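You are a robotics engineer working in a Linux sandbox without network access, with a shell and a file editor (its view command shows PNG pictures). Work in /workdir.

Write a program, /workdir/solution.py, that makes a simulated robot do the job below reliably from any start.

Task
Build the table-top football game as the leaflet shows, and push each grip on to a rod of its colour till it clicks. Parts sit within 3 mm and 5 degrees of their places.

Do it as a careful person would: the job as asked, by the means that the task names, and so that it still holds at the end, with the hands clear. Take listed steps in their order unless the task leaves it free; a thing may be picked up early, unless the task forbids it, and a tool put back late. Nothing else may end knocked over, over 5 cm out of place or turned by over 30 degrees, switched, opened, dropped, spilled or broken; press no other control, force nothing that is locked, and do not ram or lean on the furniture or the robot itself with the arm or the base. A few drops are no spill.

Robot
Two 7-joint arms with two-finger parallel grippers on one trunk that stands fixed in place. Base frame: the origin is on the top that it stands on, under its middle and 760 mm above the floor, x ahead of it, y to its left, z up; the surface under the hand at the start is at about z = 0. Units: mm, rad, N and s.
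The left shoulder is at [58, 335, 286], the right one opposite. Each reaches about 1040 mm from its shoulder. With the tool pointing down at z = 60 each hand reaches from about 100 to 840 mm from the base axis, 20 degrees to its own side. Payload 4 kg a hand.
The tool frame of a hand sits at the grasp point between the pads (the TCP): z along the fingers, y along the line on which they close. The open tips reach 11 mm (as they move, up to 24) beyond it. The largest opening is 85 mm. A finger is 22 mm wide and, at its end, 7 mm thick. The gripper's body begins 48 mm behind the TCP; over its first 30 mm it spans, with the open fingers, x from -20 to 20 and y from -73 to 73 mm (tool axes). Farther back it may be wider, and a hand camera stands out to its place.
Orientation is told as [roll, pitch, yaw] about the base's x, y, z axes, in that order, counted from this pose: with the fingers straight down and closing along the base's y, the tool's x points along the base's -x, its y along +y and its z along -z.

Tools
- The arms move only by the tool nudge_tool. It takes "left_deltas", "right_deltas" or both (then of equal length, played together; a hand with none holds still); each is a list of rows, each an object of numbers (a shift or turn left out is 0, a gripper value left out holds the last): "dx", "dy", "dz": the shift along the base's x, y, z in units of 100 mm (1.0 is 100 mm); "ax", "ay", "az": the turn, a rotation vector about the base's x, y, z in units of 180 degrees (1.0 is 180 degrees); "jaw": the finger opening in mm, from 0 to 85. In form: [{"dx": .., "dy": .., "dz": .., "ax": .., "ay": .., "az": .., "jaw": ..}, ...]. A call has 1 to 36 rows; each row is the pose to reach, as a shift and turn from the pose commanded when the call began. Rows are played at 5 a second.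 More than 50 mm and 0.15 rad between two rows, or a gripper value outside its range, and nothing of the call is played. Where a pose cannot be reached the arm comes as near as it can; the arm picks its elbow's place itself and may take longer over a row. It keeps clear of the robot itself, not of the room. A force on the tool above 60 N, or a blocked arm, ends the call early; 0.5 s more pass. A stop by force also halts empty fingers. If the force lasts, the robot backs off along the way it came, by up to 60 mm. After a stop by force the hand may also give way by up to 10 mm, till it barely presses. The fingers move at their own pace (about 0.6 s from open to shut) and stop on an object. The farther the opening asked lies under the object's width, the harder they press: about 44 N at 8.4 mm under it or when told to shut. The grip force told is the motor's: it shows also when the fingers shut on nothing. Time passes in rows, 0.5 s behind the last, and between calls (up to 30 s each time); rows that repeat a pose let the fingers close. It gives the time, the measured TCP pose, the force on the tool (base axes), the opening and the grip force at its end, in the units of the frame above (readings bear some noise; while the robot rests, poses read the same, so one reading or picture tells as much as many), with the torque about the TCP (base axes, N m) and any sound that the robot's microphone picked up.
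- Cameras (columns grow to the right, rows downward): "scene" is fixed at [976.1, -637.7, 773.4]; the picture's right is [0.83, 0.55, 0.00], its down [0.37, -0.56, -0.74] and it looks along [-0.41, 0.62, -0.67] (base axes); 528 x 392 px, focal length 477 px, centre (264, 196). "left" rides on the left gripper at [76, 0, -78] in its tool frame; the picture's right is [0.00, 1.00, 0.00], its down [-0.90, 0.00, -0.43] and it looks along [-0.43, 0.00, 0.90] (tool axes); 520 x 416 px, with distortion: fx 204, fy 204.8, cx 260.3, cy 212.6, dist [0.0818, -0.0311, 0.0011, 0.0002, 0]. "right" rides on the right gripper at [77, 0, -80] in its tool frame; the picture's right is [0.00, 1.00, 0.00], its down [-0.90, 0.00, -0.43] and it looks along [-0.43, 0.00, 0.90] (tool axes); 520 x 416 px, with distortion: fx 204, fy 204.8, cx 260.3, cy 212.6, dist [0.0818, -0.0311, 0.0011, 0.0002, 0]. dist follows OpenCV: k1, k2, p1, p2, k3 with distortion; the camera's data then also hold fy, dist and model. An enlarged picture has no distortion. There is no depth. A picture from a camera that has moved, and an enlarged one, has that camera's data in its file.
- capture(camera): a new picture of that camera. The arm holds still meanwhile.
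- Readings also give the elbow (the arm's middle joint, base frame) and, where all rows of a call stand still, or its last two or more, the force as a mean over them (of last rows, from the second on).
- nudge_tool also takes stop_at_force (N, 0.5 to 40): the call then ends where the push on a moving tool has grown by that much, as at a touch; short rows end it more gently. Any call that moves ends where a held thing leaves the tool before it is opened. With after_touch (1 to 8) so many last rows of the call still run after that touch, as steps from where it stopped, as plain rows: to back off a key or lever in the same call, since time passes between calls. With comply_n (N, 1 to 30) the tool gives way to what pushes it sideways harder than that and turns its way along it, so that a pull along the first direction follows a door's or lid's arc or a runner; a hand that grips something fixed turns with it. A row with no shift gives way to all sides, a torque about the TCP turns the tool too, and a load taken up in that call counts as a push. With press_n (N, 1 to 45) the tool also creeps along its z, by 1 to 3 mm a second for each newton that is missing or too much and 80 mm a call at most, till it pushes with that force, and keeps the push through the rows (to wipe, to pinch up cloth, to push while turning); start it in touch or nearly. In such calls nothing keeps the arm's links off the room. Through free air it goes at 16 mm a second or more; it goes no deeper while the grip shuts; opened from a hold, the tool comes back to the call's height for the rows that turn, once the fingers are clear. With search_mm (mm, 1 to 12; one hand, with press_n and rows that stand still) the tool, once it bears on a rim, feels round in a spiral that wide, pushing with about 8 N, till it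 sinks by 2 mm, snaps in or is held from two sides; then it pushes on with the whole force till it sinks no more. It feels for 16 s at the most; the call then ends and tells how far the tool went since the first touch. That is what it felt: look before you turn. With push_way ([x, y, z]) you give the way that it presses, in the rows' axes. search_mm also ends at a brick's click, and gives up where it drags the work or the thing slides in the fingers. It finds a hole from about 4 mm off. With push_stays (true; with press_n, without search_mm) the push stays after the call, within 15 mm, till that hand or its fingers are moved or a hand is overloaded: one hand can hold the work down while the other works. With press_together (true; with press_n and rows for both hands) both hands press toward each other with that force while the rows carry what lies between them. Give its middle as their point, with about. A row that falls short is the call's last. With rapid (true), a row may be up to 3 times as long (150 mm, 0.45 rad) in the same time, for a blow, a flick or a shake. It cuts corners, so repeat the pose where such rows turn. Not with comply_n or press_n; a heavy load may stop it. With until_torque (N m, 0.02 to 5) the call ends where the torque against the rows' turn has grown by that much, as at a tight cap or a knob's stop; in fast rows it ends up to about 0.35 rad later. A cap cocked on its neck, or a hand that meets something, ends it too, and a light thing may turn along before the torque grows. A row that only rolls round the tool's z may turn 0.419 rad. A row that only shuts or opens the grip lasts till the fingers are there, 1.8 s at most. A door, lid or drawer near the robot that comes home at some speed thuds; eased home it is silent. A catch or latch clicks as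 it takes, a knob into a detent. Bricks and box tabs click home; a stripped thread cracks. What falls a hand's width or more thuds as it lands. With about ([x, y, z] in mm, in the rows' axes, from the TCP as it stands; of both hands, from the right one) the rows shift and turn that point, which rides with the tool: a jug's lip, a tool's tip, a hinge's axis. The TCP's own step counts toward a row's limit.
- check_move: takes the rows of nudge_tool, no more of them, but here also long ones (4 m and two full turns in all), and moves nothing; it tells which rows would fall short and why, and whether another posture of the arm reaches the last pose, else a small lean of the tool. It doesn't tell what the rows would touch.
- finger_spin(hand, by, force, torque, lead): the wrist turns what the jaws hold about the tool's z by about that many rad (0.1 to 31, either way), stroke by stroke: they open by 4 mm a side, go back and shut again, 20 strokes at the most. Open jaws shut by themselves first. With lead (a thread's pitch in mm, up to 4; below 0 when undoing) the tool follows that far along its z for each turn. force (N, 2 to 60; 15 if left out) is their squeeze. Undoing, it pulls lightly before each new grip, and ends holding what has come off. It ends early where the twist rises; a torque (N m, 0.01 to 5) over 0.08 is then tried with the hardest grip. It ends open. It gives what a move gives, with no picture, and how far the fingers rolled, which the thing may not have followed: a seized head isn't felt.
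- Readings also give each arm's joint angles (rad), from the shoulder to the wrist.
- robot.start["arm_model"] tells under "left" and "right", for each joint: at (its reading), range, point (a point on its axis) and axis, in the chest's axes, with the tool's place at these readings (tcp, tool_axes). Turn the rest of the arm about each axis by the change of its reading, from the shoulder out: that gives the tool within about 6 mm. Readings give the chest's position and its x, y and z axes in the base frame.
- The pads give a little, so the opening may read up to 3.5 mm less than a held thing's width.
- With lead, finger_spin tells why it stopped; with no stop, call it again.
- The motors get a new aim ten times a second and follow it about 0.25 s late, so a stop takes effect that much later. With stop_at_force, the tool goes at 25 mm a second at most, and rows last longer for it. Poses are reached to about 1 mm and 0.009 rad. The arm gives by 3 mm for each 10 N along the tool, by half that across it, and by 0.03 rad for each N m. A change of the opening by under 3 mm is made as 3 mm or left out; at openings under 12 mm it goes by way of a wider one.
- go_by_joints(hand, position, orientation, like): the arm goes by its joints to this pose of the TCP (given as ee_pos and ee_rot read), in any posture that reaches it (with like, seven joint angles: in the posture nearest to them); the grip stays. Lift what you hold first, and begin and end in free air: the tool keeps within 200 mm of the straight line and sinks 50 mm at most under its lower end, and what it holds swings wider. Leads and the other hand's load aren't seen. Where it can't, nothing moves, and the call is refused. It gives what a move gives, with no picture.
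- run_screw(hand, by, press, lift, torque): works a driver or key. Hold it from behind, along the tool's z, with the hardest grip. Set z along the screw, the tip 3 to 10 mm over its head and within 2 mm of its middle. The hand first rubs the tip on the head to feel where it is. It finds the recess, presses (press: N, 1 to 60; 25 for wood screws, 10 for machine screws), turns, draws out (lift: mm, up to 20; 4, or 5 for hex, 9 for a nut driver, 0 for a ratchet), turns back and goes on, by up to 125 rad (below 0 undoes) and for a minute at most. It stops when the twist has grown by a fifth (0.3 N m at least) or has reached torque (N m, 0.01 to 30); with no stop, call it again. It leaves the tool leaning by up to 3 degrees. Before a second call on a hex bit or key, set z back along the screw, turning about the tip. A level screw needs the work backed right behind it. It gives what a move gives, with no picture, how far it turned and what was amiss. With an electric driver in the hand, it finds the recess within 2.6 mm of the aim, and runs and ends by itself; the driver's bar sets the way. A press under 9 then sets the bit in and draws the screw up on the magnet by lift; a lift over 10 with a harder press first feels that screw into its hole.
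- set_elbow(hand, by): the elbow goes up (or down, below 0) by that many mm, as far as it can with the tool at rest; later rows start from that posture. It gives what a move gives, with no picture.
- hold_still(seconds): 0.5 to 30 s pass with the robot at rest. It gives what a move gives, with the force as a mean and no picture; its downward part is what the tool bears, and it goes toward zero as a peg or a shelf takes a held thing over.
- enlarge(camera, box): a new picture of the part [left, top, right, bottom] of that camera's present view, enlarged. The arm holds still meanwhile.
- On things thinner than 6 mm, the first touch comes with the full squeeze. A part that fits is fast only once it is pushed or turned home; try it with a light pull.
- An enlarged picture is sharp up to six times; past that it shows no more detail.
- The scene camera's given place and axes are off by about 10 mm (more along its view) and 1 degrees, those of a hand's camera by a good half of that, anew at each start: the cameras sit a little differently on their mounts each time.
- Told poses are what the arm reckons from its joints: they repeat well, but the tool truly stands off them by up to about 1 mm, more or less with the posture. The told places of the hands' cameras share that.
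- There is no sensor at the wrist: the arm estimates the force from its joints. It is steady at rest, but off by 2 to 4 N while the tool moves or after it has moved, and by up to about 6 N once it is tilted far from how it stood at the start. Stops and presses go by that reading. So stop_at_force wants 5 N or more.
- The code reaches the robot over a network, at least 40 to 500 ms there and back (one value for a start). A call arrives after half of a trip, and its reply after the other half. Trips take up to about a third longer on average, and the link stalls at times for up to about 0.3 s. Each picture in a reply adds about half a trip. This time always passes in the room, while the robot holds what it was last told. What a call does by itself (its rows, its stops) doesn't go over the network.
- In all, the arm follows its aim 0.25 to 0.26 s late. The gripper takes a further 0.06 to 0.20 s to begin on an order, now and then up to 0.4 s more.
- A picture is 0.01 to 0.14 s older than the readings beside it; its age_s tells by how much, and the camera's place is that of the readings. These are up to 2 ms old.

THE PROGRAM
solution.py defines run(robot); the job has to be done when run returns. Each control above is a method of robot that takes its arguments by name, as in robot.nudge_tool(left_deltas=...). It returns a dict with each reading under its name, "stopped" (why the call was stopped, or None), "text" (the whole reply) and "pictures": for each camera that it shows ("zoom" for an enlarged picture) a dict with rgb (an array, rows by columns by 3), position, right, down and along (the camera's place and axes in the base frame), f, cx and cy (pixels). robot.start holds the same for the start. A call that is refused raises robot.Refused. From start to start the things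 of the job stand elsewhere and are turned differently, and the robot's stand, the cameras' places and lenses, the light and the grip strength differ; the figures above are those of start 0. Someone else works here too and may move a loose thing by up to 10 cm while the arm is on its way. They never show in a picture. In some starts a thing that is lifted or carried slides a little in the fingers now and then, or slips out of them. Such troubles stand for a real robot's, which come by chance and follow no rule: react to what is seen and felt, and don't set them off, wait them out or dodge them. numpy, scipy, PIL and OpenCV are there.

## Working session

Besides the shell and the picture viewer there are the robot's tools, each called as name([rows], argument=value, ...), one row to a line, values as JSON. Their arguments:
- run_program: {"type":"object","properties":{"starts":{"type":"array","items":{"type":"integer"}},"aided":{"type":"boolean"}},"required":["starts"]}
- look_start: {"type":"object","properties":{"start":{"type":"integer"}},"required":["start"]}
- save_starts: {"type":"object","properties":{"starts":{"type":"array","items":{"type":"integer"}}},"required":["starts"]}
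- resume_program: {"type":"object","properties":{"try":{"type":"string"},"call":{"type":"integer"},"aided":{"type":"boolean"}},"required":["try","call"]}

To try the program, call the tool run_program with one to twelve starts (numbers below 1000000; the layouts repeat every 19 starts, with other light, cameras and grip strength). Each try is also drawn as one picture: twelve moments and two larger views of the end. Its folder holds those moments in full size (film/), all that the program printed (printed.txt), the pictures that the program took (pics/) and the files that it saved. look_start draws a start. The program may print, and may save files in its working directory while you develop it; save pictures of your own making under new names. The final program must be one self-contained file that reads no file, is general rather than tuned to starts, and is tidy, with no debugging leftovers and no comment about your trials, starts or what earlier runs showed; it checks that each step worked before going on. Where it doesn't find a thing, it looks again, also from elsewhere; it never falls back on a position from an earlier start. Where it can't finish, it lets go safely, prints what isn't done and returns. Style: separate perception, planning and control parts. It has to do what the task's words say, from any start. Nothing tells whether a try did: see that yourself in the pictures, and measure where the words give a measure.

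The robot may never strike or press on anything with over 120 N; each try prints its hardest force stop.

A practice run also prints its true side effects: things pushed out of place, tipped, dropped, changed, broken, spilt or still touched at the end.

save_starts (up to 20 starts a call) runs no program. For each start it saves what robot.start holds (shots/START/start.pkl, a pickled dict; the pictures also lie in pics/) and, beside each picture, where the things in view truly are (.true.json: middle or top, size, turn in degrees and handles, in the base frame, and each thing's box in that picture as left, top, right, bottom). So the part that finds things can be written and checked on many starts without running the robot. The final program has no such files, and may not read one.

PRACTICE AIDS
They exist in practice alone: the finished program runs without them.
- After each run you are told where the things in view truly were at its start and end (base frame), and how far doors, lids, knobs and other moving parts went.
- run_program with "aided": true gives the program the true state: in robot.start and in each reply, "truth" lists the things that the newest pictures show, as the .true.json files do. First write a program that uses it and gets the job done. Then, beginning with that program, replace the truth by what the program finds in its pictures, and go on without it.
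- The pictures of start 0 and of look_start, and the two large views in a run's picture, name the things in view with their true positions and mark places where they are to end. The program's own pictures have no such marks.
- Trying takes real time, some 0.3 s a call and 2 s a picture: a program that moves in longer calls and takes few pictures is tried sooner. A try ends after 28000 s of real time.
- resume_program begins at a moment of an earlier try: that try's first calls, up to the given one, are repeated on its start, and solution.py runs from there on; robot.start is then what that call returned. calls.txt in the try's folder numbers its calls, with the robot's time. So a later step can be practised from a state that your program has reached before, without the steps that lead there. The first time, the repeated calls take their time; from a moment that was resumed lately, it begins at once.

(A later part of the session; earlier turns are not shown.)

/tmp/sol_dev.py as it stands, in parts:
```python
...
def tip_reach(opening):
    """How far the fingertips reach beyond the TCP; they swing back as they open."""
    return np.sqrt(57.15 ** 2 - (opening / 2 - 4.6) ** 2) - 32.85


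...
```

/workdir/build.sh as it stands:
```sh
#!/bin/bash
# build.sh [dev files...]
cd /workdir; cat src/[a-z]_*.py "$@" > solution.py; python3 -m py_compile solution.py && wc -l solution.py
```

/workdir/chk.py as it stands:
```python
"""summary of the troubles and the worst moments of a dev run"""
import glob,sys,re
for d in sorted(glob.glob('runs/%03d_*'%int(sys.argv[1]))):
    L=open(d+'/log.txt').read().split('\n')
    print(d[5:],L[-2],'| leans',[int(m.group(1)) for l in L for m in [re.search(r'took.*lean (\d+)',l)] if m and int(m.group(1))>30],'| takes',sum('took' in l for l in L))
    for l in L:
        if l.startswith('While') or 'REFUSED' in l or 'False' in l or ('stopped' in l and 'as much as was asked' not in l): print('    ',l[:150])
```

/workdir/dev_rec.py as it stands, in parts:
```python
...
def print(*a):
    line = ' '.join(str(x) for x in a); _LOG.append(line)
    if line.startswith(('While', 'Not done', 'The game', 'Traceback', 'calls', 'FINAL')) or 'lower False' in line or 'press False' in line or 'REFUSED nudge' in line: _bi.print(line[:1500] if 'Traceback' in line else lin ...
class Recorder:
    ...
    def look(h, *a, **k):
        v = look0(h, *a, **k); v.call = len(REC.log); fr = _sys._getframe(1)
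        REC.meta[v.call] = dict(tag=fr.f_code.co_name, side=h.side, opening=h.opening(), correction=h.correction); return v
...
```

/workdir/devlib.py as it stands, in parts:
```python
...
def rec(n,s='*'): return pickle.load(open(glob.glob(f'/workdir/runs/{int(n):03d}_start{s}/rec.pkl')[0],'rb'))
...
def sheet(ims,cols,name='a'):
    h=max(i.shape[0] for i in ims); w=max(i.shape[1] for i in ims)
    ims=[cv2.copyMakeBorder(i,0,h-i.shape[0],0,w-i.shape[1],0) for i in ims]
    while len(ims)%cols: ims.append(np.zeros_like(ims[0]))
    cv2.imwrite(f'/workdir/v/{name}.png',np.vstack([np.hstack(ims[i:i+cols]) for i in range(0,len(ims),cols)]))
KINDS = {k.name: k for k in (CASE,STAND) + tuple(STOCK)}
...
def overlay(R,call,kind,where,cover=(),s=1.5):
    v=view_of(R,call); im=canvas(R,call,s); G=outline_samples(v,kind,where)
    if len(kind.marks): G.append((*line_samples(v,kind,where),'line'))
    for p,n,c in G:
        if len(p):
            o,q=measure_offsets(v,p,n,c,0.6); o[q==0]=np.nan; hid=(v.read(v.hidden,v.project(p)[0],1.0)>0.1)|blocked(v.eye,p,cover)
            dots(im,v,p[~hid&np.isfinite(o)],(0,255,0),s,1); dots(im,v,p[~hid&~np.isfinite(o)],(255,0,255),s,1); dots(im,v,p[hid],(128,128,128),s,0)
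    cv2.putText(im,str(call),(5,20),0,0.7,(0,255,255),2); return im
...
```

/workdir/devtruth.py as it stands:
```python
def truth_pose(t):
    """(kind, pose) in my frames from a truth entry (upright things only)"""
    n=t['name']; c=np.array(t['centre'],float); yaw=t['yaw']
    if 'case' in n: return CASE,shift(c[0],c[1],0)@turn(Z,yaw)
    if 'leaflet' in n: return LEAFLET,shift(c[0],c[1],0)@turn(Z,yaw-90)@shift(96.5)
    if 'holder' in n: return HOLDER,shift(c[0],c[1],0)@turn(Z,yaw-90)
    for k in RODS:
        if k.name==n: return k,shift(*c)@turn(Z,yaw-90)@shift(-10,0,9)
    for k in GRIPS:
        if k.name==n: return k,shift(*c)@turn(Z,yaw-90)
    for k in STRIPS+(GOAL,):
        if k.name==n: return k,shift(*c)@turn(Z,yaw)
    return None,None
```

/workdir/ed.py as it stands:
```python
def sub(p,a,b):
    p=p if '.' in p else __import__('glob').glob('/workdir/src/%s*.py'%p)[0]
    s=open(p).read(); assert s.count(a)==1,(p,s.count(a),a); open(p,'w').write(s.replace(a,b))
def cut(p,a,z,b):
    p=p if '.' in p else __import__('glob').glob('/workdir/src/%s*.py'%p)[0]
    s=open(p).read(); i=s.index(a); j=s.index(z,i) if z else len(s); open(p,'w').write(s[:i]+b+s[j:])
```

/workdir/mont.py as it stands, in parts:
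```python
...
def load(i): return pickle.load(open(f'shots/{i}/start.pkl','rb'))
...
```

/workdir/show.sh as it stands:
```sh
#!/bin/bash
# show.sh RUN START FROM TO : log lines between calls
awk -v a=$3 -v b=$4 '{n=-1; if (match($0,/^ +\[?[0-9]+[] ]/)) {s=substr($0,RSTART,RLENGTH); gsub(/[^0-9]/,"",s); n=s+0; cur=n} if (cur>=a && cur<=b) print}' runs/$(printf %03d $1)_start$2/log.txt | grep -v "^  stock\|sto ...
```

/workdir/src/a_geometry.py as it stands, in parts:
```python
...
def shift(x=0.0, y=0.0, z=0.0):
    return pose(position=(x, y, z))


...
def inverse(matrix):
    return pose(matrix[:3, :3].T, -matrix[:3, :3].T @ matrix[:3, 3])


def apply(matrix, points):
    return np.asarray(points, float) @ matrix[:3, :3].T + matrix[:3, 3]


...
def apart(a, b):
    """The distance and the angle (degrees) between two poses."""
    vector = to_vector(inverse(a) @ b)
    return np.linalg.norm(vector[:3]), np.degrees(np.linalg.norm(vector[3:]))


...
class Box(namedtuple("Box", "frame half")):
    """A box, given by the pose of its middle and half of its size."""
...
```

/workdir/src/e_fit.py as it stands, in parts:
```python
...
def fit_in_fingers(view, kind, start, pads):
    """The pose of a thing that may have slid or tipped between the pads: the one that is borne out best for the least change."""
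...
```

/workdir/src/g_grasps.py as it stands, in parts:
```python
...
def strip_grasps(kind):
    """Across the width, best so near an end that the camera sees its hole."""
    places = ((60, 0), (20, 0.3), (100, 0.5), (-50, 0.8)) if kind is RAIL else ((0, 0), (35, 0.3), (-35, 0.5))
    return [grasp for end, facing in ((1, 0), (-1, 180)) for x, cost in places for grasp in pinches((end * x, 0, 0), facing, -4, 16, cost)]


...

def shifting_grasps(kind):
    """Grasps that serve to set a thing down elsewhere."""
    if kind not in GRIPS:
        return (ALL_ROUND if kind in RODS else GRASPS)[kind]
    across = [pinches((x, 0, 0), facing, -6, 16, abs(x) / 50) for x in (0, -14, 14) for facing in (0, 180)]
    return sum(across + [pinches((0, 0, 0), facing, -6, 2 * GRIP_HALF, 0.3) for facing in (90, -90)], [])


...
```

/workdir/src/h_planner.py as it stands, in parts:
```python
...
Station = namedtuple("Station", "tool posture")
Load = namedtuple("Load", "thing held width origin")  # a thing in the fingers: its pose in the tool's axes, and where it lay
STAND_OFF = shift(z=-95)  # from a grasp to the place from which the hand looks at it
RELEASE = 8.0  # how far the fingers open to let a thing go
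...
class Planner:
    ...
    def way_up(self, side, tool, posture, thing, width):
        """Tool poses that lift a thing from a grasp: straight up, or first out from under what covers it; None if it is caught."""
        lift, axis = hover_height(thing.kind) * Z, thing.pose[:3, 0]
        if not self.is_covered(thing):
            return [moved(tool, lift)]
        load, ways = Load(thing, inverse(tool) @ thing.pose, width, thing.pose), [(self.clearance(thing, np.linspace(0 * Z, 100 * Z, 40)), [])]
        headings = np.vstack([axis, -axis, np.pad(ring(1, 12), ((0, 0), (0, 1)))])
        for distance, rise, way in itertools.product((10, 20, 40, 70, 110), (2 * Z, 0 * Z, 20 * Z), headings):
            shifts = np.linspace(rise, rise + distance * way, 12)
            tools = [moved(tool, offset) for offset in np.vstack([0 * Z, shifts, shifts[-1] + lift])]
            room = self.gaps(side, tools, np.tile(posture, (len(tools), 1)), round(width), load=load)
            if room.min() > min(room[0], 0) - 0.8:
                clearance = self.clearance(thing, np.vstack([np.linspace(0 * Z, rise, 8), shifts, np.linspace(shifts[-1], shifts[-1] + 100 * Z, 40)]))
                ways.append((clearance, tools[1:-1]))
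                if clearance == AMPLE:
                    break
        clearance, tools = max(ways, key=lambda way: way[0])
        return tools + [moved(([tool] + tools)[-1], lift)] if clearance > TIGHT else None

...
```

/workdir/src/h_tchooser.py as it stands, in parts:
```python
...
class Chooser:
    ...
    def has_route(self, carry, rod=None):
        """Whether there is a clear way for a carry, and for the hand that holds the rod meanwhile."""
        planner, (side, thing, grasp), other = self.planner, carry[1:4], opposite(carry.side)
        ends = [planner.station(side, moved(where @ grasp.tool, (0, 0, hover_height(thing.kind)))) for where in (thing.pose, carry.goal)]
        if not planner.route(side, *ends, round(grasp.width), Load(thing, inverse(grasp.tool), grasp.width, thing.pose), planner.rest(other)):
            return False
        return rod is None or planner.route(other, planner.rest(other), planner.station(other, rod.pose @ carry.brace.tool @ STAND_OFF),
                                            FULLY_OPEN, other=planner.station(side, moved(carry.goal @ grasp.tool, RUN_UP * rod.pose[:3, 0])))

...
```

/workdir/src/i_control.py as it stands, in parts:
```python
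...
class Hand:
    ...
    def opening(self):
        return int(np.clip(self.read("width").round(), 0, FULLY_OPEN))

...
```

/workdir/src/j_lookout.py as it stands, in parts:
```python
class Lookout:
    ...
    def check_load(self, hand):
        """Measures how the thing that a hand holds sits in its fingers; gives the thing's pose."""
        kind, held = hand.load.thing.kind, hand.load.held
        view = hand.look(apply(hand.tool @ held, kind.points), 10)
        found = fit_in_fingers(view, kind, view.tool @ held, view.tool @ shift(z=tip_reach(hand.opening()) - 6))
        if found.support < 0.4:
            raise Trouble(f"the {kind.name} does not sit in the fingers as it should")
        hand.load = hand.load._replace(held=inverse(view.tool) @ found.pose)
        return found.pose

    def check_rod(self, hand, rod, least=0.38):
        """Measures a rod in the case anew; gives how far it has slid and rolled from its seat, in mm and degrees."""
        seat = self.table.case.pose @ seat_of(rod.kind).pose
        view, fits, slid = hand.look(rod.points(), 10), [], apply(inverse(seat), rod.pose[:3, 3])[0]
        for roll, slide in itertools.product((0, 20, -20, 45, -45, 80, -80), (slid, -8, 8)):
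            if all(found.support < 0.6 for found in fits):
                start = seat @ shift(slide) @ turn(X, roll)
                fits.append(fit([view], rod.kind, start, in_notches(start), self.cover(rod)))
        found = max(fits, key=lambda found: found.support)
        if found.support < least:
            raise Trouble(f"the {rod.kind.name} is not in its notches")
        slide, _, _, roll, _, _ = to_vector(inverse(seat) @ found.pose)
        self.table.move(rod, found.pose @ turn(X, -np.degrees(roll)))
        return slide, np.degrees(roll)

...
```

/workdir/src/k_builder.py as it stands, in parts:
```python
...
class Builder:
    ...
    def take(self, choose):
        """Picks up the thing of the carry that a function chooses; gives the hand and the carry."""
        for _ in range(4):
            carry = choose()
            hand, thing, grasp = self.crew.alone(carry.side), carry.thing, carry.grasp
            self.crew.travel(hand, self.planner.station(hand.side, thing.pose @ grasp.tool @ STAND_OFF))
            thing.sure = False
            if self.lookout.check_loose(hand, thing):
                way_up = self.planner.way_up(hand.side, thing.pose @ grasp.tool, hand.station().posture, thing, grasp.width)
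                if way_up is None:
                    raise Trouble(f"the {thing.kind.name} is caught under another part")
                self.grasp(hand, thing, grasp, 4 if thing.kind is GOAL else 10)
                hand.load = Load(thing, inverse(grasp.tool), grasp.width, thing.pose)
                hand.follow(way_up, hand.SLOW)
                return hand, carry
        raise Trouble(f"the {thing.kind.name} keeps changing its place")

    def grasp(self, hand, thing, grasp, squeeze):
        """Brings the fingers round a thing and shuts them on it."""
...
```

```bash
cd /workdir; cp -r src bak/src_j; python3 - <<'E'
from ed import *
sub('h_planner','''Load = namedtuple("Load", "thing held width origin")  # a thing in the fingers: its pose in the tool's axes, and where it lay
''','''# A thing in the fingers: its pose in the tool's axes, where it lay, and its pose when it was grasped or last slid.
Load = namedtuple("Load", "thing held width origin settled", defaults=[None, None])
''')
sub('h_planner','Load(thing, inverse(tool) @ thing.pose, width, thing.pose)','Load(thing, inverse(tool) @ thing.pose, width)')
sub('h_tchooser','Load(thing, inverse(grasp.tool), grasp.width, thing.pose), planner','Load(thing, inverse(grasp.tool), grasp.width), planner')
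sub('k_builder','hand.load = Load(thing, inverse(grasp.tool), grasp.width, thing.pose)','hand.load = Load(thing, inverse(grasp.tool), grasp.width, origin=thing.pose, settled=inverse(grasp.tool))')
sub('j_lookout','''        kind, held = hand.load.thing.kind, hand.load.held
        view = hand.look(apply(hand.tool @ held, kind.points), 10)
        found = fit_in_fingers(view, kind, view.tool @ held, view.tool @ shift(z=tip_reach(hand.opening()) - 6))
''','''        kind, settled = hand.load.thing.kind, hand.load.settled
        view = hand.look(apply(hand.tool @ settled, kind.points), 10)
        found = fit_in_fingers(view, kind, view.tool @ settled, view.tool @ shift(z=tip_reach(hand.opening()) - 6))
''')
sub('j_lookout','''        hand.load = hand.load._replace(held=inverse(view.tool) @ found.pose)
''','''        held = inverse(view.tool) @ found.pose
        has_slid = max(np.divide(apart(settled, held), (3, 2))) > 1
        hand.load = hand.load._replace(held=held, settled=held if has_slid else settled)
''')
sub('g_grasps','((0, 0), (35, 0.3), (-35, 0.5))','((0, 0), (35, 0.3), (-35, 1.2))')
E
grep -n "Load(" -r src devlib.py replay.py t_*.py; grep -n "load" replay.py; ./show.sh 33 71 600 645; python3 chk.py 33
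```

```text
src/h_planner.py:175:        load, ways = Load(thing, inverse(tool) @ thing.pose, width), [(self.clearance(thing, np.linspace(0 * Z, 100 * Z, 40)), [])]
src/k_builder.py:65:                hand.load = Load(thing, inverse(grasp.tool), grasp.width, origin=thing.pose, settled=inverse(grasp.tool))
src/h_tchooser.py:81:        if not planner.route(side, *ends, round(grasp.width), Load(thing, inverse(grasp.tool), grasp.width), planner.rest(other)):
devlib.py:54:        H=B.crew.hands[s]; H.tool,H.correction=h['tool'],h['correction']; H.load=h['load'] and Load(T.things[h['load'][0]],*h['load'][1:])
t_plan.py:30:                ld=Load(c.thing,inverse(c.grasp.tool),c.grasp.width,c.thing.pose); ab=moved((shift(*(rod.pose[:3,0]*RUN_UP)) if rod else np.eye(4))@c.goal@c.grasp.tool,(0,0,hover_height(kind)))
19:    """state in a form that can be loaded under other code"""
22:      hands={s:dict(tool=h.tool,correction=h.correction,load=h.load and (ix.get(id(h.load.thing)),)+tuple(h.load[1:])) for s,h in B.crew.hands.items()})
24:    n,s,until=map(int,sys.argv[1].split(':')); d=glob.glob(f'runs/{n:03d}_start{s}')[0]; R=pickle.load(open(d+'/rec.pkl','rb'))
 602 check_case case s0.98 v0.56 d[-1. 0.2 0.1 -0. 0.2 -0.2] err(0.4 -0.5 -0.9|-0.2)
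 603 check_rod red attack rod s0.77 v0.58 d[ 4.1 -0.4 -0. 0.6 0. -0.1] err(-0.5 0.2 -1.0|-0.2)
 605 check_load red grip s0.91 v0.48 d[-0.4 0.1 0.5 0. 0.1 -0.2] err(-1.0 0.4 -0.2|-0.3)
 610 check_rod red attack rod s0.66 v0.72 d[ 0.6 0.5 -0. -0.1 -0. 0.1] err(0.1 1.1 -1.0|-0.1)
 613 check_rod red attack rod s0.61 v0.11 d[-0.6 -1. 0. -1.4 -0. 0. ] err(-0.5 0.6 -1.0|-0.2)
 614 check_load red grip s0.91 v0.48 d[-0.2 -0. 0.3 0. 0.4 0. ] err(-0.7 -0.1 -0.2|-0.3)
 [627 nudge_tool] None | heard: snap
 press True 0 1 0 -0 -1 -1 -0 3 5 8 11 12 -0
 630 check_rod red attack rod s0.23 v0.21 d[-2.1 -1. 0. -0.5 0. 0.1] err(3.4 0.6 -1.0|-0.1)
 630 check_rod red attack rod s0.22 v0.20 d[ 0.6 -1.1 0. -0.4 0. 0.2] err(-5.9 0.5 -1.0|-0.0)
 630 check_rod red attack rod s0.24 v0.21 d[-1.2 -1. 0. -2.3 -0. 0. ] err(8.3 0.6 -0.9|-0.2)
 630 check_rod red attack rod s0.23 v0.21 d[ -0.1 -1.1 0.1 -20.4 -0. 0. ] err(5.3 0.6 -1.3|-0.2)
 630 check_rod red attack rod s0.21 v0.21 d[ 0.5 -0.9 0. -18.4 -0. -0. ] err(-6.1 0.8 -1.3|-0.2)
 630 check_rod red attack rod s0.17 v0.22 d[ 2.8 -1. 0. 0.1 0. 0. ] err(12.2 0.6 -1.3|-0.2)
 630 check_rod red attack rod s0.23 v0.21 d[-2.7 -1. 0. 19.4 -0. 0. ] err(2.8 0.7 -0.6|-0.1)
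 630 check_rod red attack rod s0.19 v0.19 d[ 2.6 -4.6 -0.2 2.2 0. -0.3] err(-4.0 -2.7 0.4|-0.4)
 630 check_rod red attack rod s0.22 v0.21 d[ -1.1 -0.9 -0. -17.6 -0. -0. ] err(8.3 0.7 -0.7|-0.2)
 630 check_rod red attack rod s0.11 v0.23 d[ 1.6 -1.4 0.1 -1.5 0. 0. ] err(7.0 0.5 -1.9|-0.2)
 630 check_rod red attack rod s0.19 v0.20 d[ 0.3 -0.7 0. -35.7 -0. -0.2] err(-6.3 1.1 -1.5|-0.4)
 630 check_rod red attack rod s0.13 v0.23 d[-0.7 -1.6 -0. -1.1 0. -0.1] err(8.7 0.4 -2.1|-0.2)
 630 check_rod red attack rod s0.16 v0.22 d[-2.1 -1. -0.1 -4.9 0. 0. ] err(3.4 0.8 -0.3|-0.2)
 630 check_rod red attack rod s0.25 v0.20 d[ 0.6 -0.9 0. 15.6 0. -0. ] err(-6.0 1.0 -0.4|-0.2)
 630 check_rod red attack rod s0.20 v0.21 d[-1.3 -1. 0. 7.3 -0. -0. ] err(8.2 0.9 -0.3|-0.2)
 630 check_rod red attack rod s0.12 v0.23 d[-1.9 -0.3 0.8 2.7 -0. -0. ] err(3.6 0.8 -1.1|-0.2)
 630 check_rod red attack rod s0.20 v0.22 d[ 4. 0.2 0.8 -1.1 -0.1 0. ] err(-2.5 0.9 -0.7|-0.2)
 630 check_rod red attack rod s0.11 v0.22 d[ 2.1 -0.7 0.7 1.4 -0. -0. ] err(11.5 0.7 -1.6|-0.2)
 630 check_rod red attack rod s0.14 v0.23 d[ 2.7 -1.3 -0.3 2.6 0. -0.1] err(8.1 1.1 0.2|-0.2)
 630 check_rod red attack rod s0.21 v0.22 d[ 4. -1.5 -0.3 -1.7 0. -0. ] err(-2.5 1.1 0.4|-0.2)
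 630 check_rod red attack rod s0.15 v0.22 d[ 2.4 -1.4 -0.2 -2. 0. -0.1] err(11.8 1.1 0.4|-0.2)
While pushing a grip on to the red attack rod: the red attack rod is not in its notches.
033_start57 calls 476 cpu 132 | leans [] | takes 14
       lower False [-0.27 -0.31 53.83] [ 0.2 -0.1 -1. ]
       lower False [-0.12  0.49 54.44] [-1.  -0.9  0.9]
033_start63 calls 867 cpu 464 | leans [31] | takes 21
        [110 nudge_tool] stopped in row 4 (left hand): the held thing left the tool; the commanded pose is now the measured one | stopped in row 4 (left ha
     While fitting the goal: the left hand did not get to [ 574. -142.  111.]: stopped in row 4 (left hand): the held thing left the tool; the commanded po
        [212 nudge_tool] stopped in row 10 (right hand): the held thing left the tool; the commanded pose is now the measured one | heard: thud / stopped i
     While fitting the goal: the right hand did not get to [575. -13. 153.]: stopped in row 10 (right hand): the held thing left the tool; the commanded po
     While gathering fallen parts: the goal does not sit in the fingers as it should.
033_start64 calls 631 cpu 211 | leans [45] | takes 16
     While fitting the goal: the fingers did not get hold of the goal.
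       lower False [-0.7   0.07 39.56] [-1.9  2.6 -3.4]
        [489] REFUSED go_by_joints it found no way there; nothing moved
     While pushing a grip on to the blue attack rod: the left hand has no clear way to [ 294. -169.   98.].
033_start65 calls 434 cpu 113 | leans [] | takes 14
033_start66 calls 562 cpu 188 | leans [] | takes 14
     While fitting the goal: the fingers did not get hold of the goal.
033_start67 calls 431 cpu 122 | leans [] | takes 14
033_start68 calls 474 cpu 125 | leans [] | takes 15
       lower False [ 1.13  0.65 19.91] [-1.1  1.2 -0.9]
033_start71 calls 776 cpu 246 | leans [] | takes 19
     While fitting the goal: the fingers did not get hold of the goal.
       lower False [ 1.57 -0.38 28.63] [-0.1 -0.2 -1.4]
       lower False [ 0.46  0.07 28.37] [-0.1 -0.5 -0.6]
       lower False [-0.01  0.05 28.64] [-0.7  0.  -0.8]
       lower False [ 0.47  0.23 27.99] [-1.3 -1.8 -1. ]
     While fitting the red end bar: the red end bar does not go down into its place.
       lower False [ 0.97 -0.55 27.52] [-1.8 -1.1 -0.4]
       lower False [-0.72  0.32 28.25] [-0.9  0.3 -0.5]
       lower False [ 1.54 -0.25 27.74] [-0.5 -1.  -0.7]
       lower False [ 0.64 -0.1  28.33] [-0.8 -0.7 -1. ]
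     While fitting the red end bar: the red end bar does not go down into its place.
       lower False [-0.15 -0.85 27.55] [-1.6 -1.8 -0.7]
       lower False [ 0.03 -0.38 28.11] [-1.  -0.8  0.1]
       lower False [-0.04 -0.86 28.05] [-1.3 -1.  -0.4]
       lower False [-0.52  0.74 27.71] [-1.  -1.9 -0.4]
     While fitting the red end bar: the red end bar does not go down into its place.
     While pushing a grip on to the red attack rod: the red attack rod is not in its notches.
```

```bash
cd /workdir; export OMP_NUM_THREADS=1; python3 - <<'E'
from devlib import *
R=rec(33,71)
ims=[]
for c in (603,613,630):
    f=[f for f in R['fits'] if f['call']==c and f['who']=='check_rod'][0]
    ims.append(overlay(R,c,KINDS[f['kind']],f['pose'],[Box(*b) for b in f['cover']],s=1.2))
sheet(ims,3)
E
./show.sh 33 64 470 500
```

```text
 [489] REFUSED go_by_joints it found no way there; nothing moved
While pushing a grip on to the blue attack rod: the left hand has no clear way to [ 294. -169. 98.].
```

View /workdir/v/a.png

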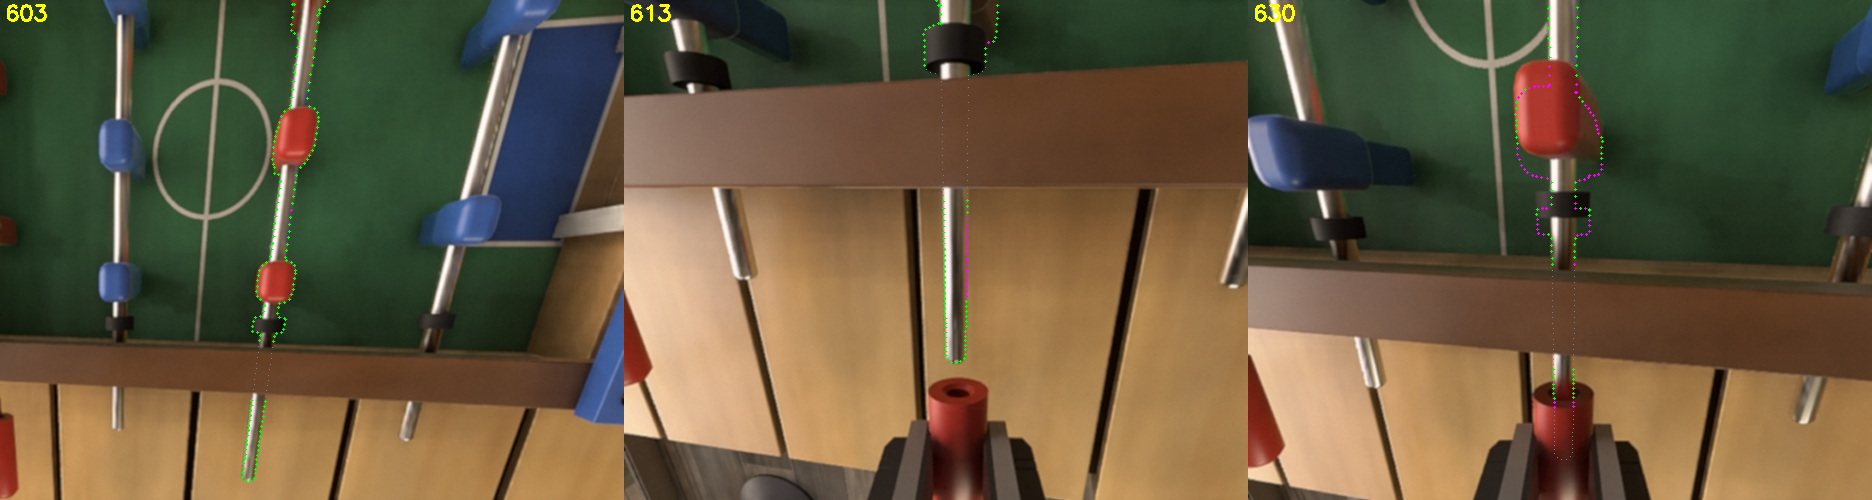

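```bash
cd /workdir; export OMP_NUM_THREADS=1; python3 - <<'E'
from ed import *
sub('j_lookout','(slid, -8, 8)','(slid, 0, -5, 5, -10, 10)')
E
./show.sh 33 64 440 530; python3 - <<'E'
from devlib import *
R=rec(33,64)
for k in range(478,497):
    n,kw,r=R['log'][k-1]
    print(k,n,kw.get('hand'),[x for x in kw if 'deltas' in x], np.round(kw.get('position',[0])), np.round(kw.get('like',[0]),2), r if isinstance(r,str) else (np.round(r['left_ee_pos']),np.round(r['right_ee_pos']),np.round(r['left_joint angles'],2)))
E
```

```text
 440 check_case case s0.96 v0.29 d[-0.4 -0.3 0.1 0. -0. -0.1] err(-1.4 -1.4 -0.0|-0.1)
 441 check_rod blue defence rod s0.73 v0.35 d[-0. 0.2 0. -0.7 -0. -0.3] err(-1.9 1.4 -0.3|-0.5)
 443 check_load blue grip s0.90 v0.49 d[ 0.1 0.3 -0.1 0. 0.1 -0.1] err(-2.1 0.9 0.4|0.2)
 448 check_rod blue defence rod s0.60 v0.71 d[ 0.8 -0.1 -0.1 -0. 0. 0.1] err(-1.0 1.1 -0.4|-0.1)
 451 check_rod blue defence rod s0.84 v0.07 d[-0.8 0.5 -0.1 1.1 0. -0.1] err(-1.8 1.7 -0.4|-0.3)
 452 check_load blue grip s0.87 v0.49 d[-0. -0. 0.1 0. 0.2 0.1] err(-1.8 1.1 -0.0|0.2)
 [465 nudge_tool] None | heard: snap
 press True -0 -0 0 1 1 2 3 5 8 10 14 16 1
 468 check_rod blue defence rod s0.79 v0.18 d[-2.5 -0. 0. -1.1 -0. -0.2] err(-1.3 1.2 -0.3|-0.3)
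== pushing a grip on to the blue attack rod call 474 t 1046
 [489] REFUSED go_by_joints it found no way there; nothing moved
While pushing a grip on to the blue attack rod: the left hand has no clear way to [ 294. -169. 98.].
 515 refind_case case s0.98 v0.76 d[ 0.1 -0.1 0.2 -0. 0. 0.9] err(-0.9 -1.2 0.2|-0.1)
== pushing a grip on to the blue attack rod call 555 t 1207
478 go_by_joints right [] [ 214. -767.  380.] [-1.42  0.38 -0.3   1.17  0.11  1.61  1.51] (array([710., 115., 156.]), array([ 213., -766.,  381.]), array([ 0.24,  0.88, -0.25,  1.02,  0.32,  1.06, -0.52]))
479 go_by_joints left [] [660.  56. 136.] [ 0.38  0.9  -0.26  1.05  0.4   1.1  -0.76] (array([660.,  56., 136.]), array([ 213., -766.,  380.]), array([ 0.4 ,  0.89, -0.22,  1.06,  0.37,  1.09, -0.73]))
480 go_by_joints left [] [608.   6. 120.] [ 0.52  0.91 -0.26  1.09  0.48  1.15 -0.99] (array([608.,   7., 120.]), array([ 213., -766.,  380.]), array([ 0.53,  0.91, -0.24,  1.1 ,  0.46,  1.14, -0.97]))
481 go_by_joints left [] [706. -15. 219.] [ 0.48  0.86 -0.26  0.93  0.51  1.05 -1.21] (array([706., -16., 219.]), array([ 214., -766.,  380.]), array([ 0.5 ,  0.86, -0.23,  0.94,  0.48,  1.04, -1.2 ]))
482 go_by_joints left [] [787. -14. 348.] [ 0.43  0.81 -0.26  0.77  0.54  0.95 -1.42] (array([787., -15., 348.]), array([ 214., -766.,  380.]), array([ 0.44,  0.81, -0.26,  0.77,  0.52,  0.95, -1.41]))
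483 go_by_joints left [] [676. -99. 251.] [ 0.63  0.85 -0.27  0.89  0.62  1.06 -1.61] (array([676., -98., 250.]), array([ 214., -766.,  380.]), array([ 0.64,  0.84, -0.25,  0.91,  0.61,  1.04, -1.61]))
484 go_by_joints left [] [ 556. -144.  176.] [ 0.83  0.9  -0.28  1.02  0.71  1.16 -1.8 ] (array([ 556., -144.,  176.]), array([ 213., -766.,  380.]), array([ 0.82,  0.9 , -0.3 ,  1.03,  0.73,  1.16, -1.81]))
485 go_by_joints left [] [ 467. -283.  279.] [ 0.9   0.78 -0.46  1.02  0.76  1.02 -1.79] (array([ 466., -284.,  280.]), array([ 213., -766.,  380.]), array([ 0.91,  0.78, -0.46,  1.01,  0.75,  1.02, -1.78]))
486 go_by_joints left [] [ 334. -383.  411.] [ 0.97  0.66 -0.65  1.01  0.81  0.88 -1.77] (array([ 333., -383.,  412.]), array([ 214., -766.,  380.]), array([ 0.96,  0.67, -0.68,  1.  ,  0.84,  0.9 , -1.78]))
487 go_by_joints left [] [ 340. -287.  204.] [ 1.1   0.82 -0.47  1.14  0.85  1.12 -1.98] (array([ 340., -286.,  204.]), array([ 214., -766.,  380.]), array([ 1.1 ,  0.82, -0.46,  1.15,  0.84,  1.11, -1.98]))
488 go_by_joints left [] [ 346. -148.   94.] [ 1.22  0.99 -0.29  1.27  0.89  1.37 -2.18] (array([ 346., -148.,   94.]), array([ 214., -766.,  380.]), array([ 1.24,  0.98, -0.26,  1.27,  0.86,  1.36, -2.17]))
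489 go_by_joints left [] [ 293. -168.   98.] [ 1.36  1.   -0.3   1.3   0.97  1.42 -2.42] it found no way there; nothing moved
490 go_by_joints left [] [ 341. -188.  104.] [ 1.23  0.95 -0.2   1.16  0.68  1.28 -1.94] (array([ 341., -189.,  104.]), array([ 214., -766.,  380.]), array([ 1.25,  0.95, -0.16,  1.16,  0.65,  1.27, -1.92]))
491 go_by_joints left [] [ 340. -241.  129.] [ 1.22  0.92 -0.13  1.05  0.5   1.21 -1.7 ] (array([ 340., -241.,  129.]), array([ 214., -766.,  380.]), array([ 1.24,  0.92, -0.1 ,  1.05,  0.47,  1.2 , -1.69]))
492 go_by_joints left [] [ 343. -299.  172.] [ 1.22  0.89 -0.07  0.95  0.31  1.13 -1.47] (array([ 344., -300.,  172.]), array([ 214., -766.,  380.]), array([ 1.22,  0.89, -0.08,  0.95,  0.32,  1.13, -1.48]))
493 go_by_joints left [] [ 350. -358.  234.] [ 1.21  0.86 -0.01  0.84  0.13  1.06 -1.24] (array([ 350., -358.,  234.]), array([ 214., -766.,  380.]), array([ 1.21,  0.86, -0.  ,  0.84,  0.12,  1.05, -1.24]))
494 go_by_joints left [] [ 358. -411.  315.] [ 1.2   0.83  0.05  0.73 -0.06  0.99 -1.01] (array([ 358., -411.,  315.]), array([ 214., -766.,  380.]), array([ 1.19,  0.83,  0.03,  0.74, -0.04,  0.98, -1.01]))
495 go_by_joints left [] [ 549. -264.  337.] [ 1.01  0.76  0.15  0.8   0.08  1.02 -1.02] (array([ 549., -264.,  336.]), array([ 214., -766.,  380.]), array([ 1.02,  0.76,  0.17,  0.82,  0.05,  1.01, -1.01]))
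496 go_by_joints left [] [683. -66. 369.] [ 0.81  0.69  0.24  0.88  0.21  1.05 -1.04] (array([682., -68., 369.]), array([ 213., -766.,  380.]), array([ 0.82,  0.68,  0.24,  0.88,  0.21,  1.05, -1.04]))
```

```bash
cd /workdir; export OMP_NUM_THREADS=1; grep -n -B14 -A12 "lower False" runs/033_start57/log.txt | sed 's/  */ /g' | cut -c1-200 | head -60; grep -B8 -A2 "did not get hold" runs/033_start{64,66,71}/log.txt -h | sed 's/  */ /g' | cut -c1-200
```

```text
11- took left cost 0.3 lean 0 open +14 width 54.8 to [ 524. -128. 33.]
12- 85 check_case case s0.98 v0.69 d[ 1.2 -0.7 0.4 -0. -0.1 0.1] err(0.7 0.4 0.5|0.0)
13- 87 check_load goal s0.78 v0.67 d[ 1.7 0. 0.4 0.1 -0.4 0.2] err(-0.2 -0.4 0.0|0.0)
14- lower True [-0.02 -0.85 -0.26] [-0.3 -1.9 1.1]
15- 93 sits goal s0.85 v0.96 d[-1. 0. -0.5 0. -0.2 -0. ] err(-0.8 -0.4 -0.4|-0.0)
16-== fitting the goal call 93 t 204
17- 96 best_from goal s0.85 v1.00 d[-0.1 0.3 -0.4 -0.1 -0.2 -0.2] err(0.7 0.2 -0.7|-0.2)
18- 96 best_from goal s0.85 v1.00 d[-0.1 0.3 -0.4 -0.1 -0.2 -0.2] err(0.7 0.2 -0.7|-0.2)
19- 96 best_from goal s0.50 v1.00 d[ 0. -0.3 -0.5 0. 0.2 -0.2] err(0.8 0.2 -0.8|179.8)
20- 96 best_from goal s0.49 v1.00 d[ 0. -0.3 -0.5 0. 0.2 -0.2] err(0.8 0.2 -0.8|179.8)
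21- took left cost 0.5 lean 0 open +14 width 54.8 to [525. 179. 33.]
22- 101 check_case case s0.98 v0.69 d[ 0.2 -0.1 -0.5 -0. 0.2 -0. ] err(0.9 0.3 0.0|-0.0)
23- 103 check_load goal s0.78 v0.69 d[ 1.8 0. -0.2 -0. -0.4 0.1] err(1.2 1.1 -0.2|-0.0)
24- [105 nudge_tool] stopped in row 5 (left hand): the force on the tool changed by as much as was asked; the commanded pose now lies on the row's line, as far along as the tool got | stopped in row 5
25: lower False [-0.27 -0.31 53.83] [ 0.2 -0.1 -1. ]
26- 108 check_case case s0.98 v0.69 d[ 0.3 0. -0.2 -0. 0. -0. ] err(1.2 0.3 -0.2|-0.0)
27- 110 check_load goal s0.85 v0.68 d[ 0. -0. 0.1 -0. 0.1 -0. ] err(1.2 0.3 0.1|0.0 tilt 1)
28- [112 nudge_tool] stopped in row 5 (left hand): the force on the tool changed by as much as was asked; the commanded pose now lies on the row's line, as far along as the tool got | stopped in row 5
29: lower False [-0.12 0.49 54.44] [-1. -0.9 0.9]
30- 115 check_case case s0.98 v0.68 d[-0.1 0.1 0.1 -0. 0. 0. ] err(1.1 0.4 -0.1|-0.0)
31- 117 check_load goal s0.84 v0.67 d[-0. 0. 0.6 0.3 1.3 -0.1] err(1.4 0.7 0.1|-0.1 tilt 2)
32- lower True [-0.55 1.14 0.9 ] [-0.1 0.1 3.8]
33- 123 sits goal s0.85 v0.96 d[-0.7 0.5 0.3 0. -0.3 0. ] err(0.5 -0.1 -0.7|0.0)
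34-== fitting the red defence rod call 123 t 257
35- 129 best_from red defence rod s0.78 v0.95 d[-0.1 0.4 0. -0. 0. -0. ] err(-1.7 -0.2 0.0|-0.4)
36- 129 best_from red defence rod s0.78 v0.95 d[-0.1 0.4 0.1 0. 0. -0. ] err(-1.7 -0.2 0.0|-0.4)
37- took right cost 0.3 lean 0 open +14 width 11.9 to [525. -64. 49.]
38- 134 check_case case s0.98 v0.96 d[-1.1 0.7 0.3 0.1 -0.2 0. ] err(-0.0 1.1 0.1|0.0)
39- 135 check_load red defence rod s0.69 v0.65 d[-0.3 -0.3 -0.2 -0.2 -0.2 0.3] err(-1.6 -0.6 -1.1|0.1)
40- lower True [ 0.14 -0.32 -0.67] [ 0.8 -0.1 0.3]
41- 141 check_rod red defence rod s0.74 v0.89 d[ 0.7 0.1 -0.1 -0.1 -0. -0.1] err(-1.4 0.1 0.1|-0.1)
 86 check_load red grip s0.97 v0.43 d[ 0.2 -0.2 0.3 -0. 0. 0. ] err(-0.4 -1.2 0.2|-0.2)
 lower True [ 0.24 -0.3 -0.13] [1.2 1.9 3.1]
== fitting the goal call 91 t 213
 97 best_from goal s0.50 v1.00 d[ 0.3 -0. -0. -0. 0.2 0.1] err(-1.2 -0.1 -0.4|0.2)
 97 best_from goal s0.50 v1.00 d[ 0.3 -0. -0. -0. 0.2 0.1] err(-1.2 -0.1 -0.4|0.2)
 97 best_from goal s0.23 v1.00 d[-0.5 -0. -0.2 -0.1 -0.2 0.2] err(-1.0 -0.1 -0.5|-179.8)
 97 best_from goal s0.23 v1.00 d[-0.5 0. -0.1 -0.1 -0.2 0.2] err(-1.0 -0.1 -0.5|-179.8)
 [98 nudge_tool] stopped in row 18 (left hand): the force on the tool changed by as much as was asked; the commanded pose now lies on the row's line, as far along as the tool got | stopped in row 18 (
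While fitting the goal: the fingers did not get hold of the goal.
 108 refind_case case s0.99 v1.00 d[-0.4 -0.6 -0.3 -0. 0.1 0.9] err(-1.5 -1.6 -0.3|-0.1)
 stock leaflet(4.4 -8.8 0.0|0.0) reddefe(0.7 -3.0 0.0|0.4) redatta(0.8 -1.5 0.0|0.4) bluedef(-1.3 2.8 -0.0|0.3) blueatt(-1.2 1.0 0.0|0.1) rodhold(1.1 -1.2 0.0|0.1) goal(-0.9 -1.2 -0.2|-0.8) goal(-1.3 
--
 105 check_load goal s0.77 v0.69 d[ 1. -0.1 0.1 -0. -0.4 -0. ] err(0.8 0.1 0.4|-0.1)
 lower True [ 0.26 -0.2 0.09] [1. 0.9 3.4]
 111 sits goal s0.67 v0.96 d[ 0.2 0.5 -0. -0. -0.2 -0.1] err(0.8 -0.1 -0.2|-0.0)
== fitting the goal call 111 t 266
 119 best_from goal s0.98 v1.00 d[ 0.3 -1.3 -0.6 -0. -0.1 0.1] err(-1.0 -1.5 -0.9|-0.1)
 119 best_from goal s0.98 v1.00 d[ 0.3 -1.3 -0.6 -0. -0.1 0.1] err(-1.0 -1.5 -0.9|-0.1)
 119 best_from goal s0.57 v1.00 d[-0.4 1.3 -0.6 0. 0.1 0.1] err(-0.9 -1.4 -0.9|179.9)
 119 best_from goal s0.57 v1.00 d[-0.4 1.3 -0.6 0. 0.1 0.1] err(-0.9 -1.4 -0.9|179.9)
While fitting the goal: the fingers did not get hold of the goal.
 133 refind_case case s0.99 v1.00 d[-0.5 -0.2 -0.2 0. 0.1 0. ] err(-1.5 -1.2 -0.2|0.0)
 stock leaflet(3.5 -0.3 0.0|1.0) reddefe(0.6 -2.4 -0.1|0.2) redatta(1.2 -0.1 -0.1|-0.2) bluedef(-1.2 1.9 -0.0|0.2) blueatt(-0.6 1.6 -0.0|0.2) rodhold(1.6 0.6 0.0|-0.2) goal(-1.3 -1.0 -0.3|0.2) siderai
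--
 105 check_load goal s0.78 v0.69 d[-0.4 0.5 0.5 0.1 -0.2 0. ] err(-0.7 0.2 -0.5|0.1)
 lower True [ 0.48 -0.13 -0.12] [0.2 3. 3.3]
 111 sits goal s0.85 v0.96 d[-0.3 0.2 -0.4 0. -0.2 -0.1] err(-1.6 0.2 -0.9|0.0)
== fitting the goal call 111 t 291
 116 best_from goal s0.85 v1.00 d[ 0.5 0.1 -0.3 -0. -0.2 0. ] err(0.6 -0.4 -0.6|-0.5)
 116 best_from goal s0.85 v1.00 d[ 0.6 0.1 -0.3 -0. -0.2 0. ] err(0.6 -0.4 -0.6|-0.5)
 116 best_from goal s0.53 v1.00 d[-0.6 -0.1 -0.4 -0. 0.2 0. ] err(0.6 -0.4 -0.7|179.5)
 116 best_from goal s0.53 v1.00 d[-0.6 -0.1 -0.4 -0. 0.1 0. ] err(0.6 -0.4 -0.7|179.5)
While fitting the goal: the fingers did not get hold of the goal.
 127 refind_case case s0.99 v1.00 d[ 0.8 0.1 -0.6 -0. 0.2 0. ] err(1.8 -0.9 -0.6|0.0)
 stock leaflet(2.5 -5.0 0.0|0.0) reddefe(1.1 3.4 0.0|-0.2) redatta(2.4 3.3 -0.1|0.5) bluedef(-1.4 -0.5 -0.0|0.1) blueatt(-1.0 -0.8 -0.1|0.1) rodhold(1.2 2.9 0.0|-0.2) goal(-0.1 -0.4 -0.3|-0.0) siderai
```

```bash
cd /workdir; export OMP_NUM_THREADS=1; python3 - <<'E'
from devlib import *
for s,c in ((64,97),(66,119),(71,116)):
    R=rec(33,s); print('start',s)
    for k in range(c,c+26):
        n,kw,r=R['log'][k-1]
        if isinstance(r,str): continue
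        g=[(t['centre'],t.get('turn', t.get('turned')),t['tilt']) for t in r.get('truth',[]) if t['name']=='goal']
        if k<c+5 or (n in('enlarge','capture') and g): print(' ',k,n,r['stopped'] and 'stop',np.round(r['left_width'],1),np.round(r['right_width'],1),g)
E
```

```text
start 64Traceback (most recent call last):
  File "<stdin>", line 8, in <module>
KeyError: 'left_width'
```

```bash
cd /workdir; export OMP_NUM_THREADS=1; python3 - <<'E'
from devlib import *
for s,c in ((64,97),(66,119),(71,116)):
    R=rec(33,s); print('start',s)
    for k in range(c,c+26):
        n,kw,r=R['log'][k-1]
        if isinstance(r,str): continue
        g=[(t['centre'],t['tilt']) for t in r.get('truth',[]) if t['name']=='goal']
        if k<c+4 or (n in('enlarge','capture') and g): print(' ',k,n,r['stopped'] and 'stop',r.get('left_width'),r.get('right_width'),g)
E
```

```text
start 64
  97 enlarge None None None [([495.0, 352.0, 21.0], 0), ([479.0, 433.0, 21.0], 0)]
  98 nudge_tool stop 69.2 85.2 [([495.0, 352.0, 21.0], 0), ([423.0, 435.0, 20.0], 0)]
  99 nudge_tool None 69.2 85.2 [([495.0, 352.0, 21.0], 0), ([423.0, 435.0, 20.0], 0)]
  100 nudge_tool None 69.2 85.2 [([495.0, 352.0, 21.0], 0), ([423.0, 435.0, 21.0], 0)]
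  104 capture None None None [([495.0, 352.0, 21.0], 0), ([423.0, 435.0, 21.0], 0)]
  108 enlarge None None None [([495.0, 352.0, 21.0], 0), ([423.0, 435.0, 21.0], 0)]
  110 enlarge None None None [([495.0, 352.0, 21.0], 0), ([423.0, 435.0, 21.0], 0)]
  112 enlarge None None None [([495.0, 352.0, 21.0], 0), ([423.0, 435.0, 21.0], 0)]
  114 enlarge None None None [([495.0, 352.0, 21.0], 0), ([423.0, 435.0, 21.0], 0)]
  116 enlarge None None None [([495.0, 352.0, 21.0], 0), ([423.0, 435.0, 21.0], 0)]
  122 enlarge None None None [([495.0, 352.0, 21.0], 0), ([423.0, 435.0, 21.0], 0)]
start 66
  119 enlarge None None None [([270.0, 366.0, 21.0], 0), ([476.0, -128.0, 33.0], 0)]
  120 nudge_tool None 85.0 69.0 [([324.0, 417.0, 21.0], 0), ([476.0, -128.0, 33.0], 0)]
  121 nudge_tool None 85.0 51.1 [([324.0, 417.0, 21.0], 0), ([476.0, -128.0, 33.0], 0)]
  122 nudge_tool None 85.0 69.0 [([324.0, 417.0, 21.0], 0), ([476.0, -128.0, 33.0], 0)]
  129 capture None None None [([324.0, 417.0, 21.0], 0), ([476.0, -128.0, 33.0], 0)]
  133 enlarge None None None [([324.0, 417.0, 21.0], 0), ([476.0, -128.0, 33.0], 0)]
  135 enlarge None None None [([324.0, 417.0, 21.0], 0), ([476.0, -128.0, 33.0], 0)]
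  137 enlarge None None None [([324.0, 417.0, 21.0], 0), ([476.0, -128.0, 33.0], 0)]
  139 enlarge None None None [([324.0, 417.0, 21.0], 0), ([476.0, -128.0, 33.0], 0)]
  141 enlarge None None None [([324.0, 417.0, 21.0], 0), ([476.0, -128.0, 33.0], 0)]
start 71
  116 enlarge None None None [([526.0, -178.0, 33.0], 0), ([387.0, 352.0, 21.0], 0)]
  117 nudge_tool None 69.2 85.2 [([526.0, -178.0, 33.0], 0), ([381.0, 301.0, 21.0], 0)]
  118 nudge_tool None 51.2 85.2 [([526.0, -178.0, 33.0], 0), ([381.0, 301.0, 21.0], 0)]
  119 nudge_tool None 69.2 85.2 [([526.0, -178.0, 33.0], 0), ([381.0, 301.0, 21.0], 0)]
  124 capture None None None [([526.0, -178.0, 33.0], 0), ([381.0, 301.0, 21.0], 0)]
  127 enlarge None None None [([526.0, -178.0, 33.0], 0), ([381.0, 301.0, 21.0], 0)]
  129 enlarge None None None [([526.0, -178.0, 33.0], 0), ([381.0, 301.0, 21.0], 0)]
  131 enlarge None None None [([526.0, -178.0, 33.0], 0), ([381.0, 301.0, 21.0], 0)]
  133 enlarge None None None [([526.0, -178.0, 33.0], 0), ([381.0, 301.0, 21.0], 0)]
  135 enlarge None None None [([526.0, -178.0, 33.0], 0), ([381.0, 301.0, 21.0], 0)]
```

```bash
cd /workdir; export OMP_NUM_THREADS=1; ./build.sh devtruth.py dev_rec.py; cp -r src bak/src_k
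```

```text
2546 solution.py
```

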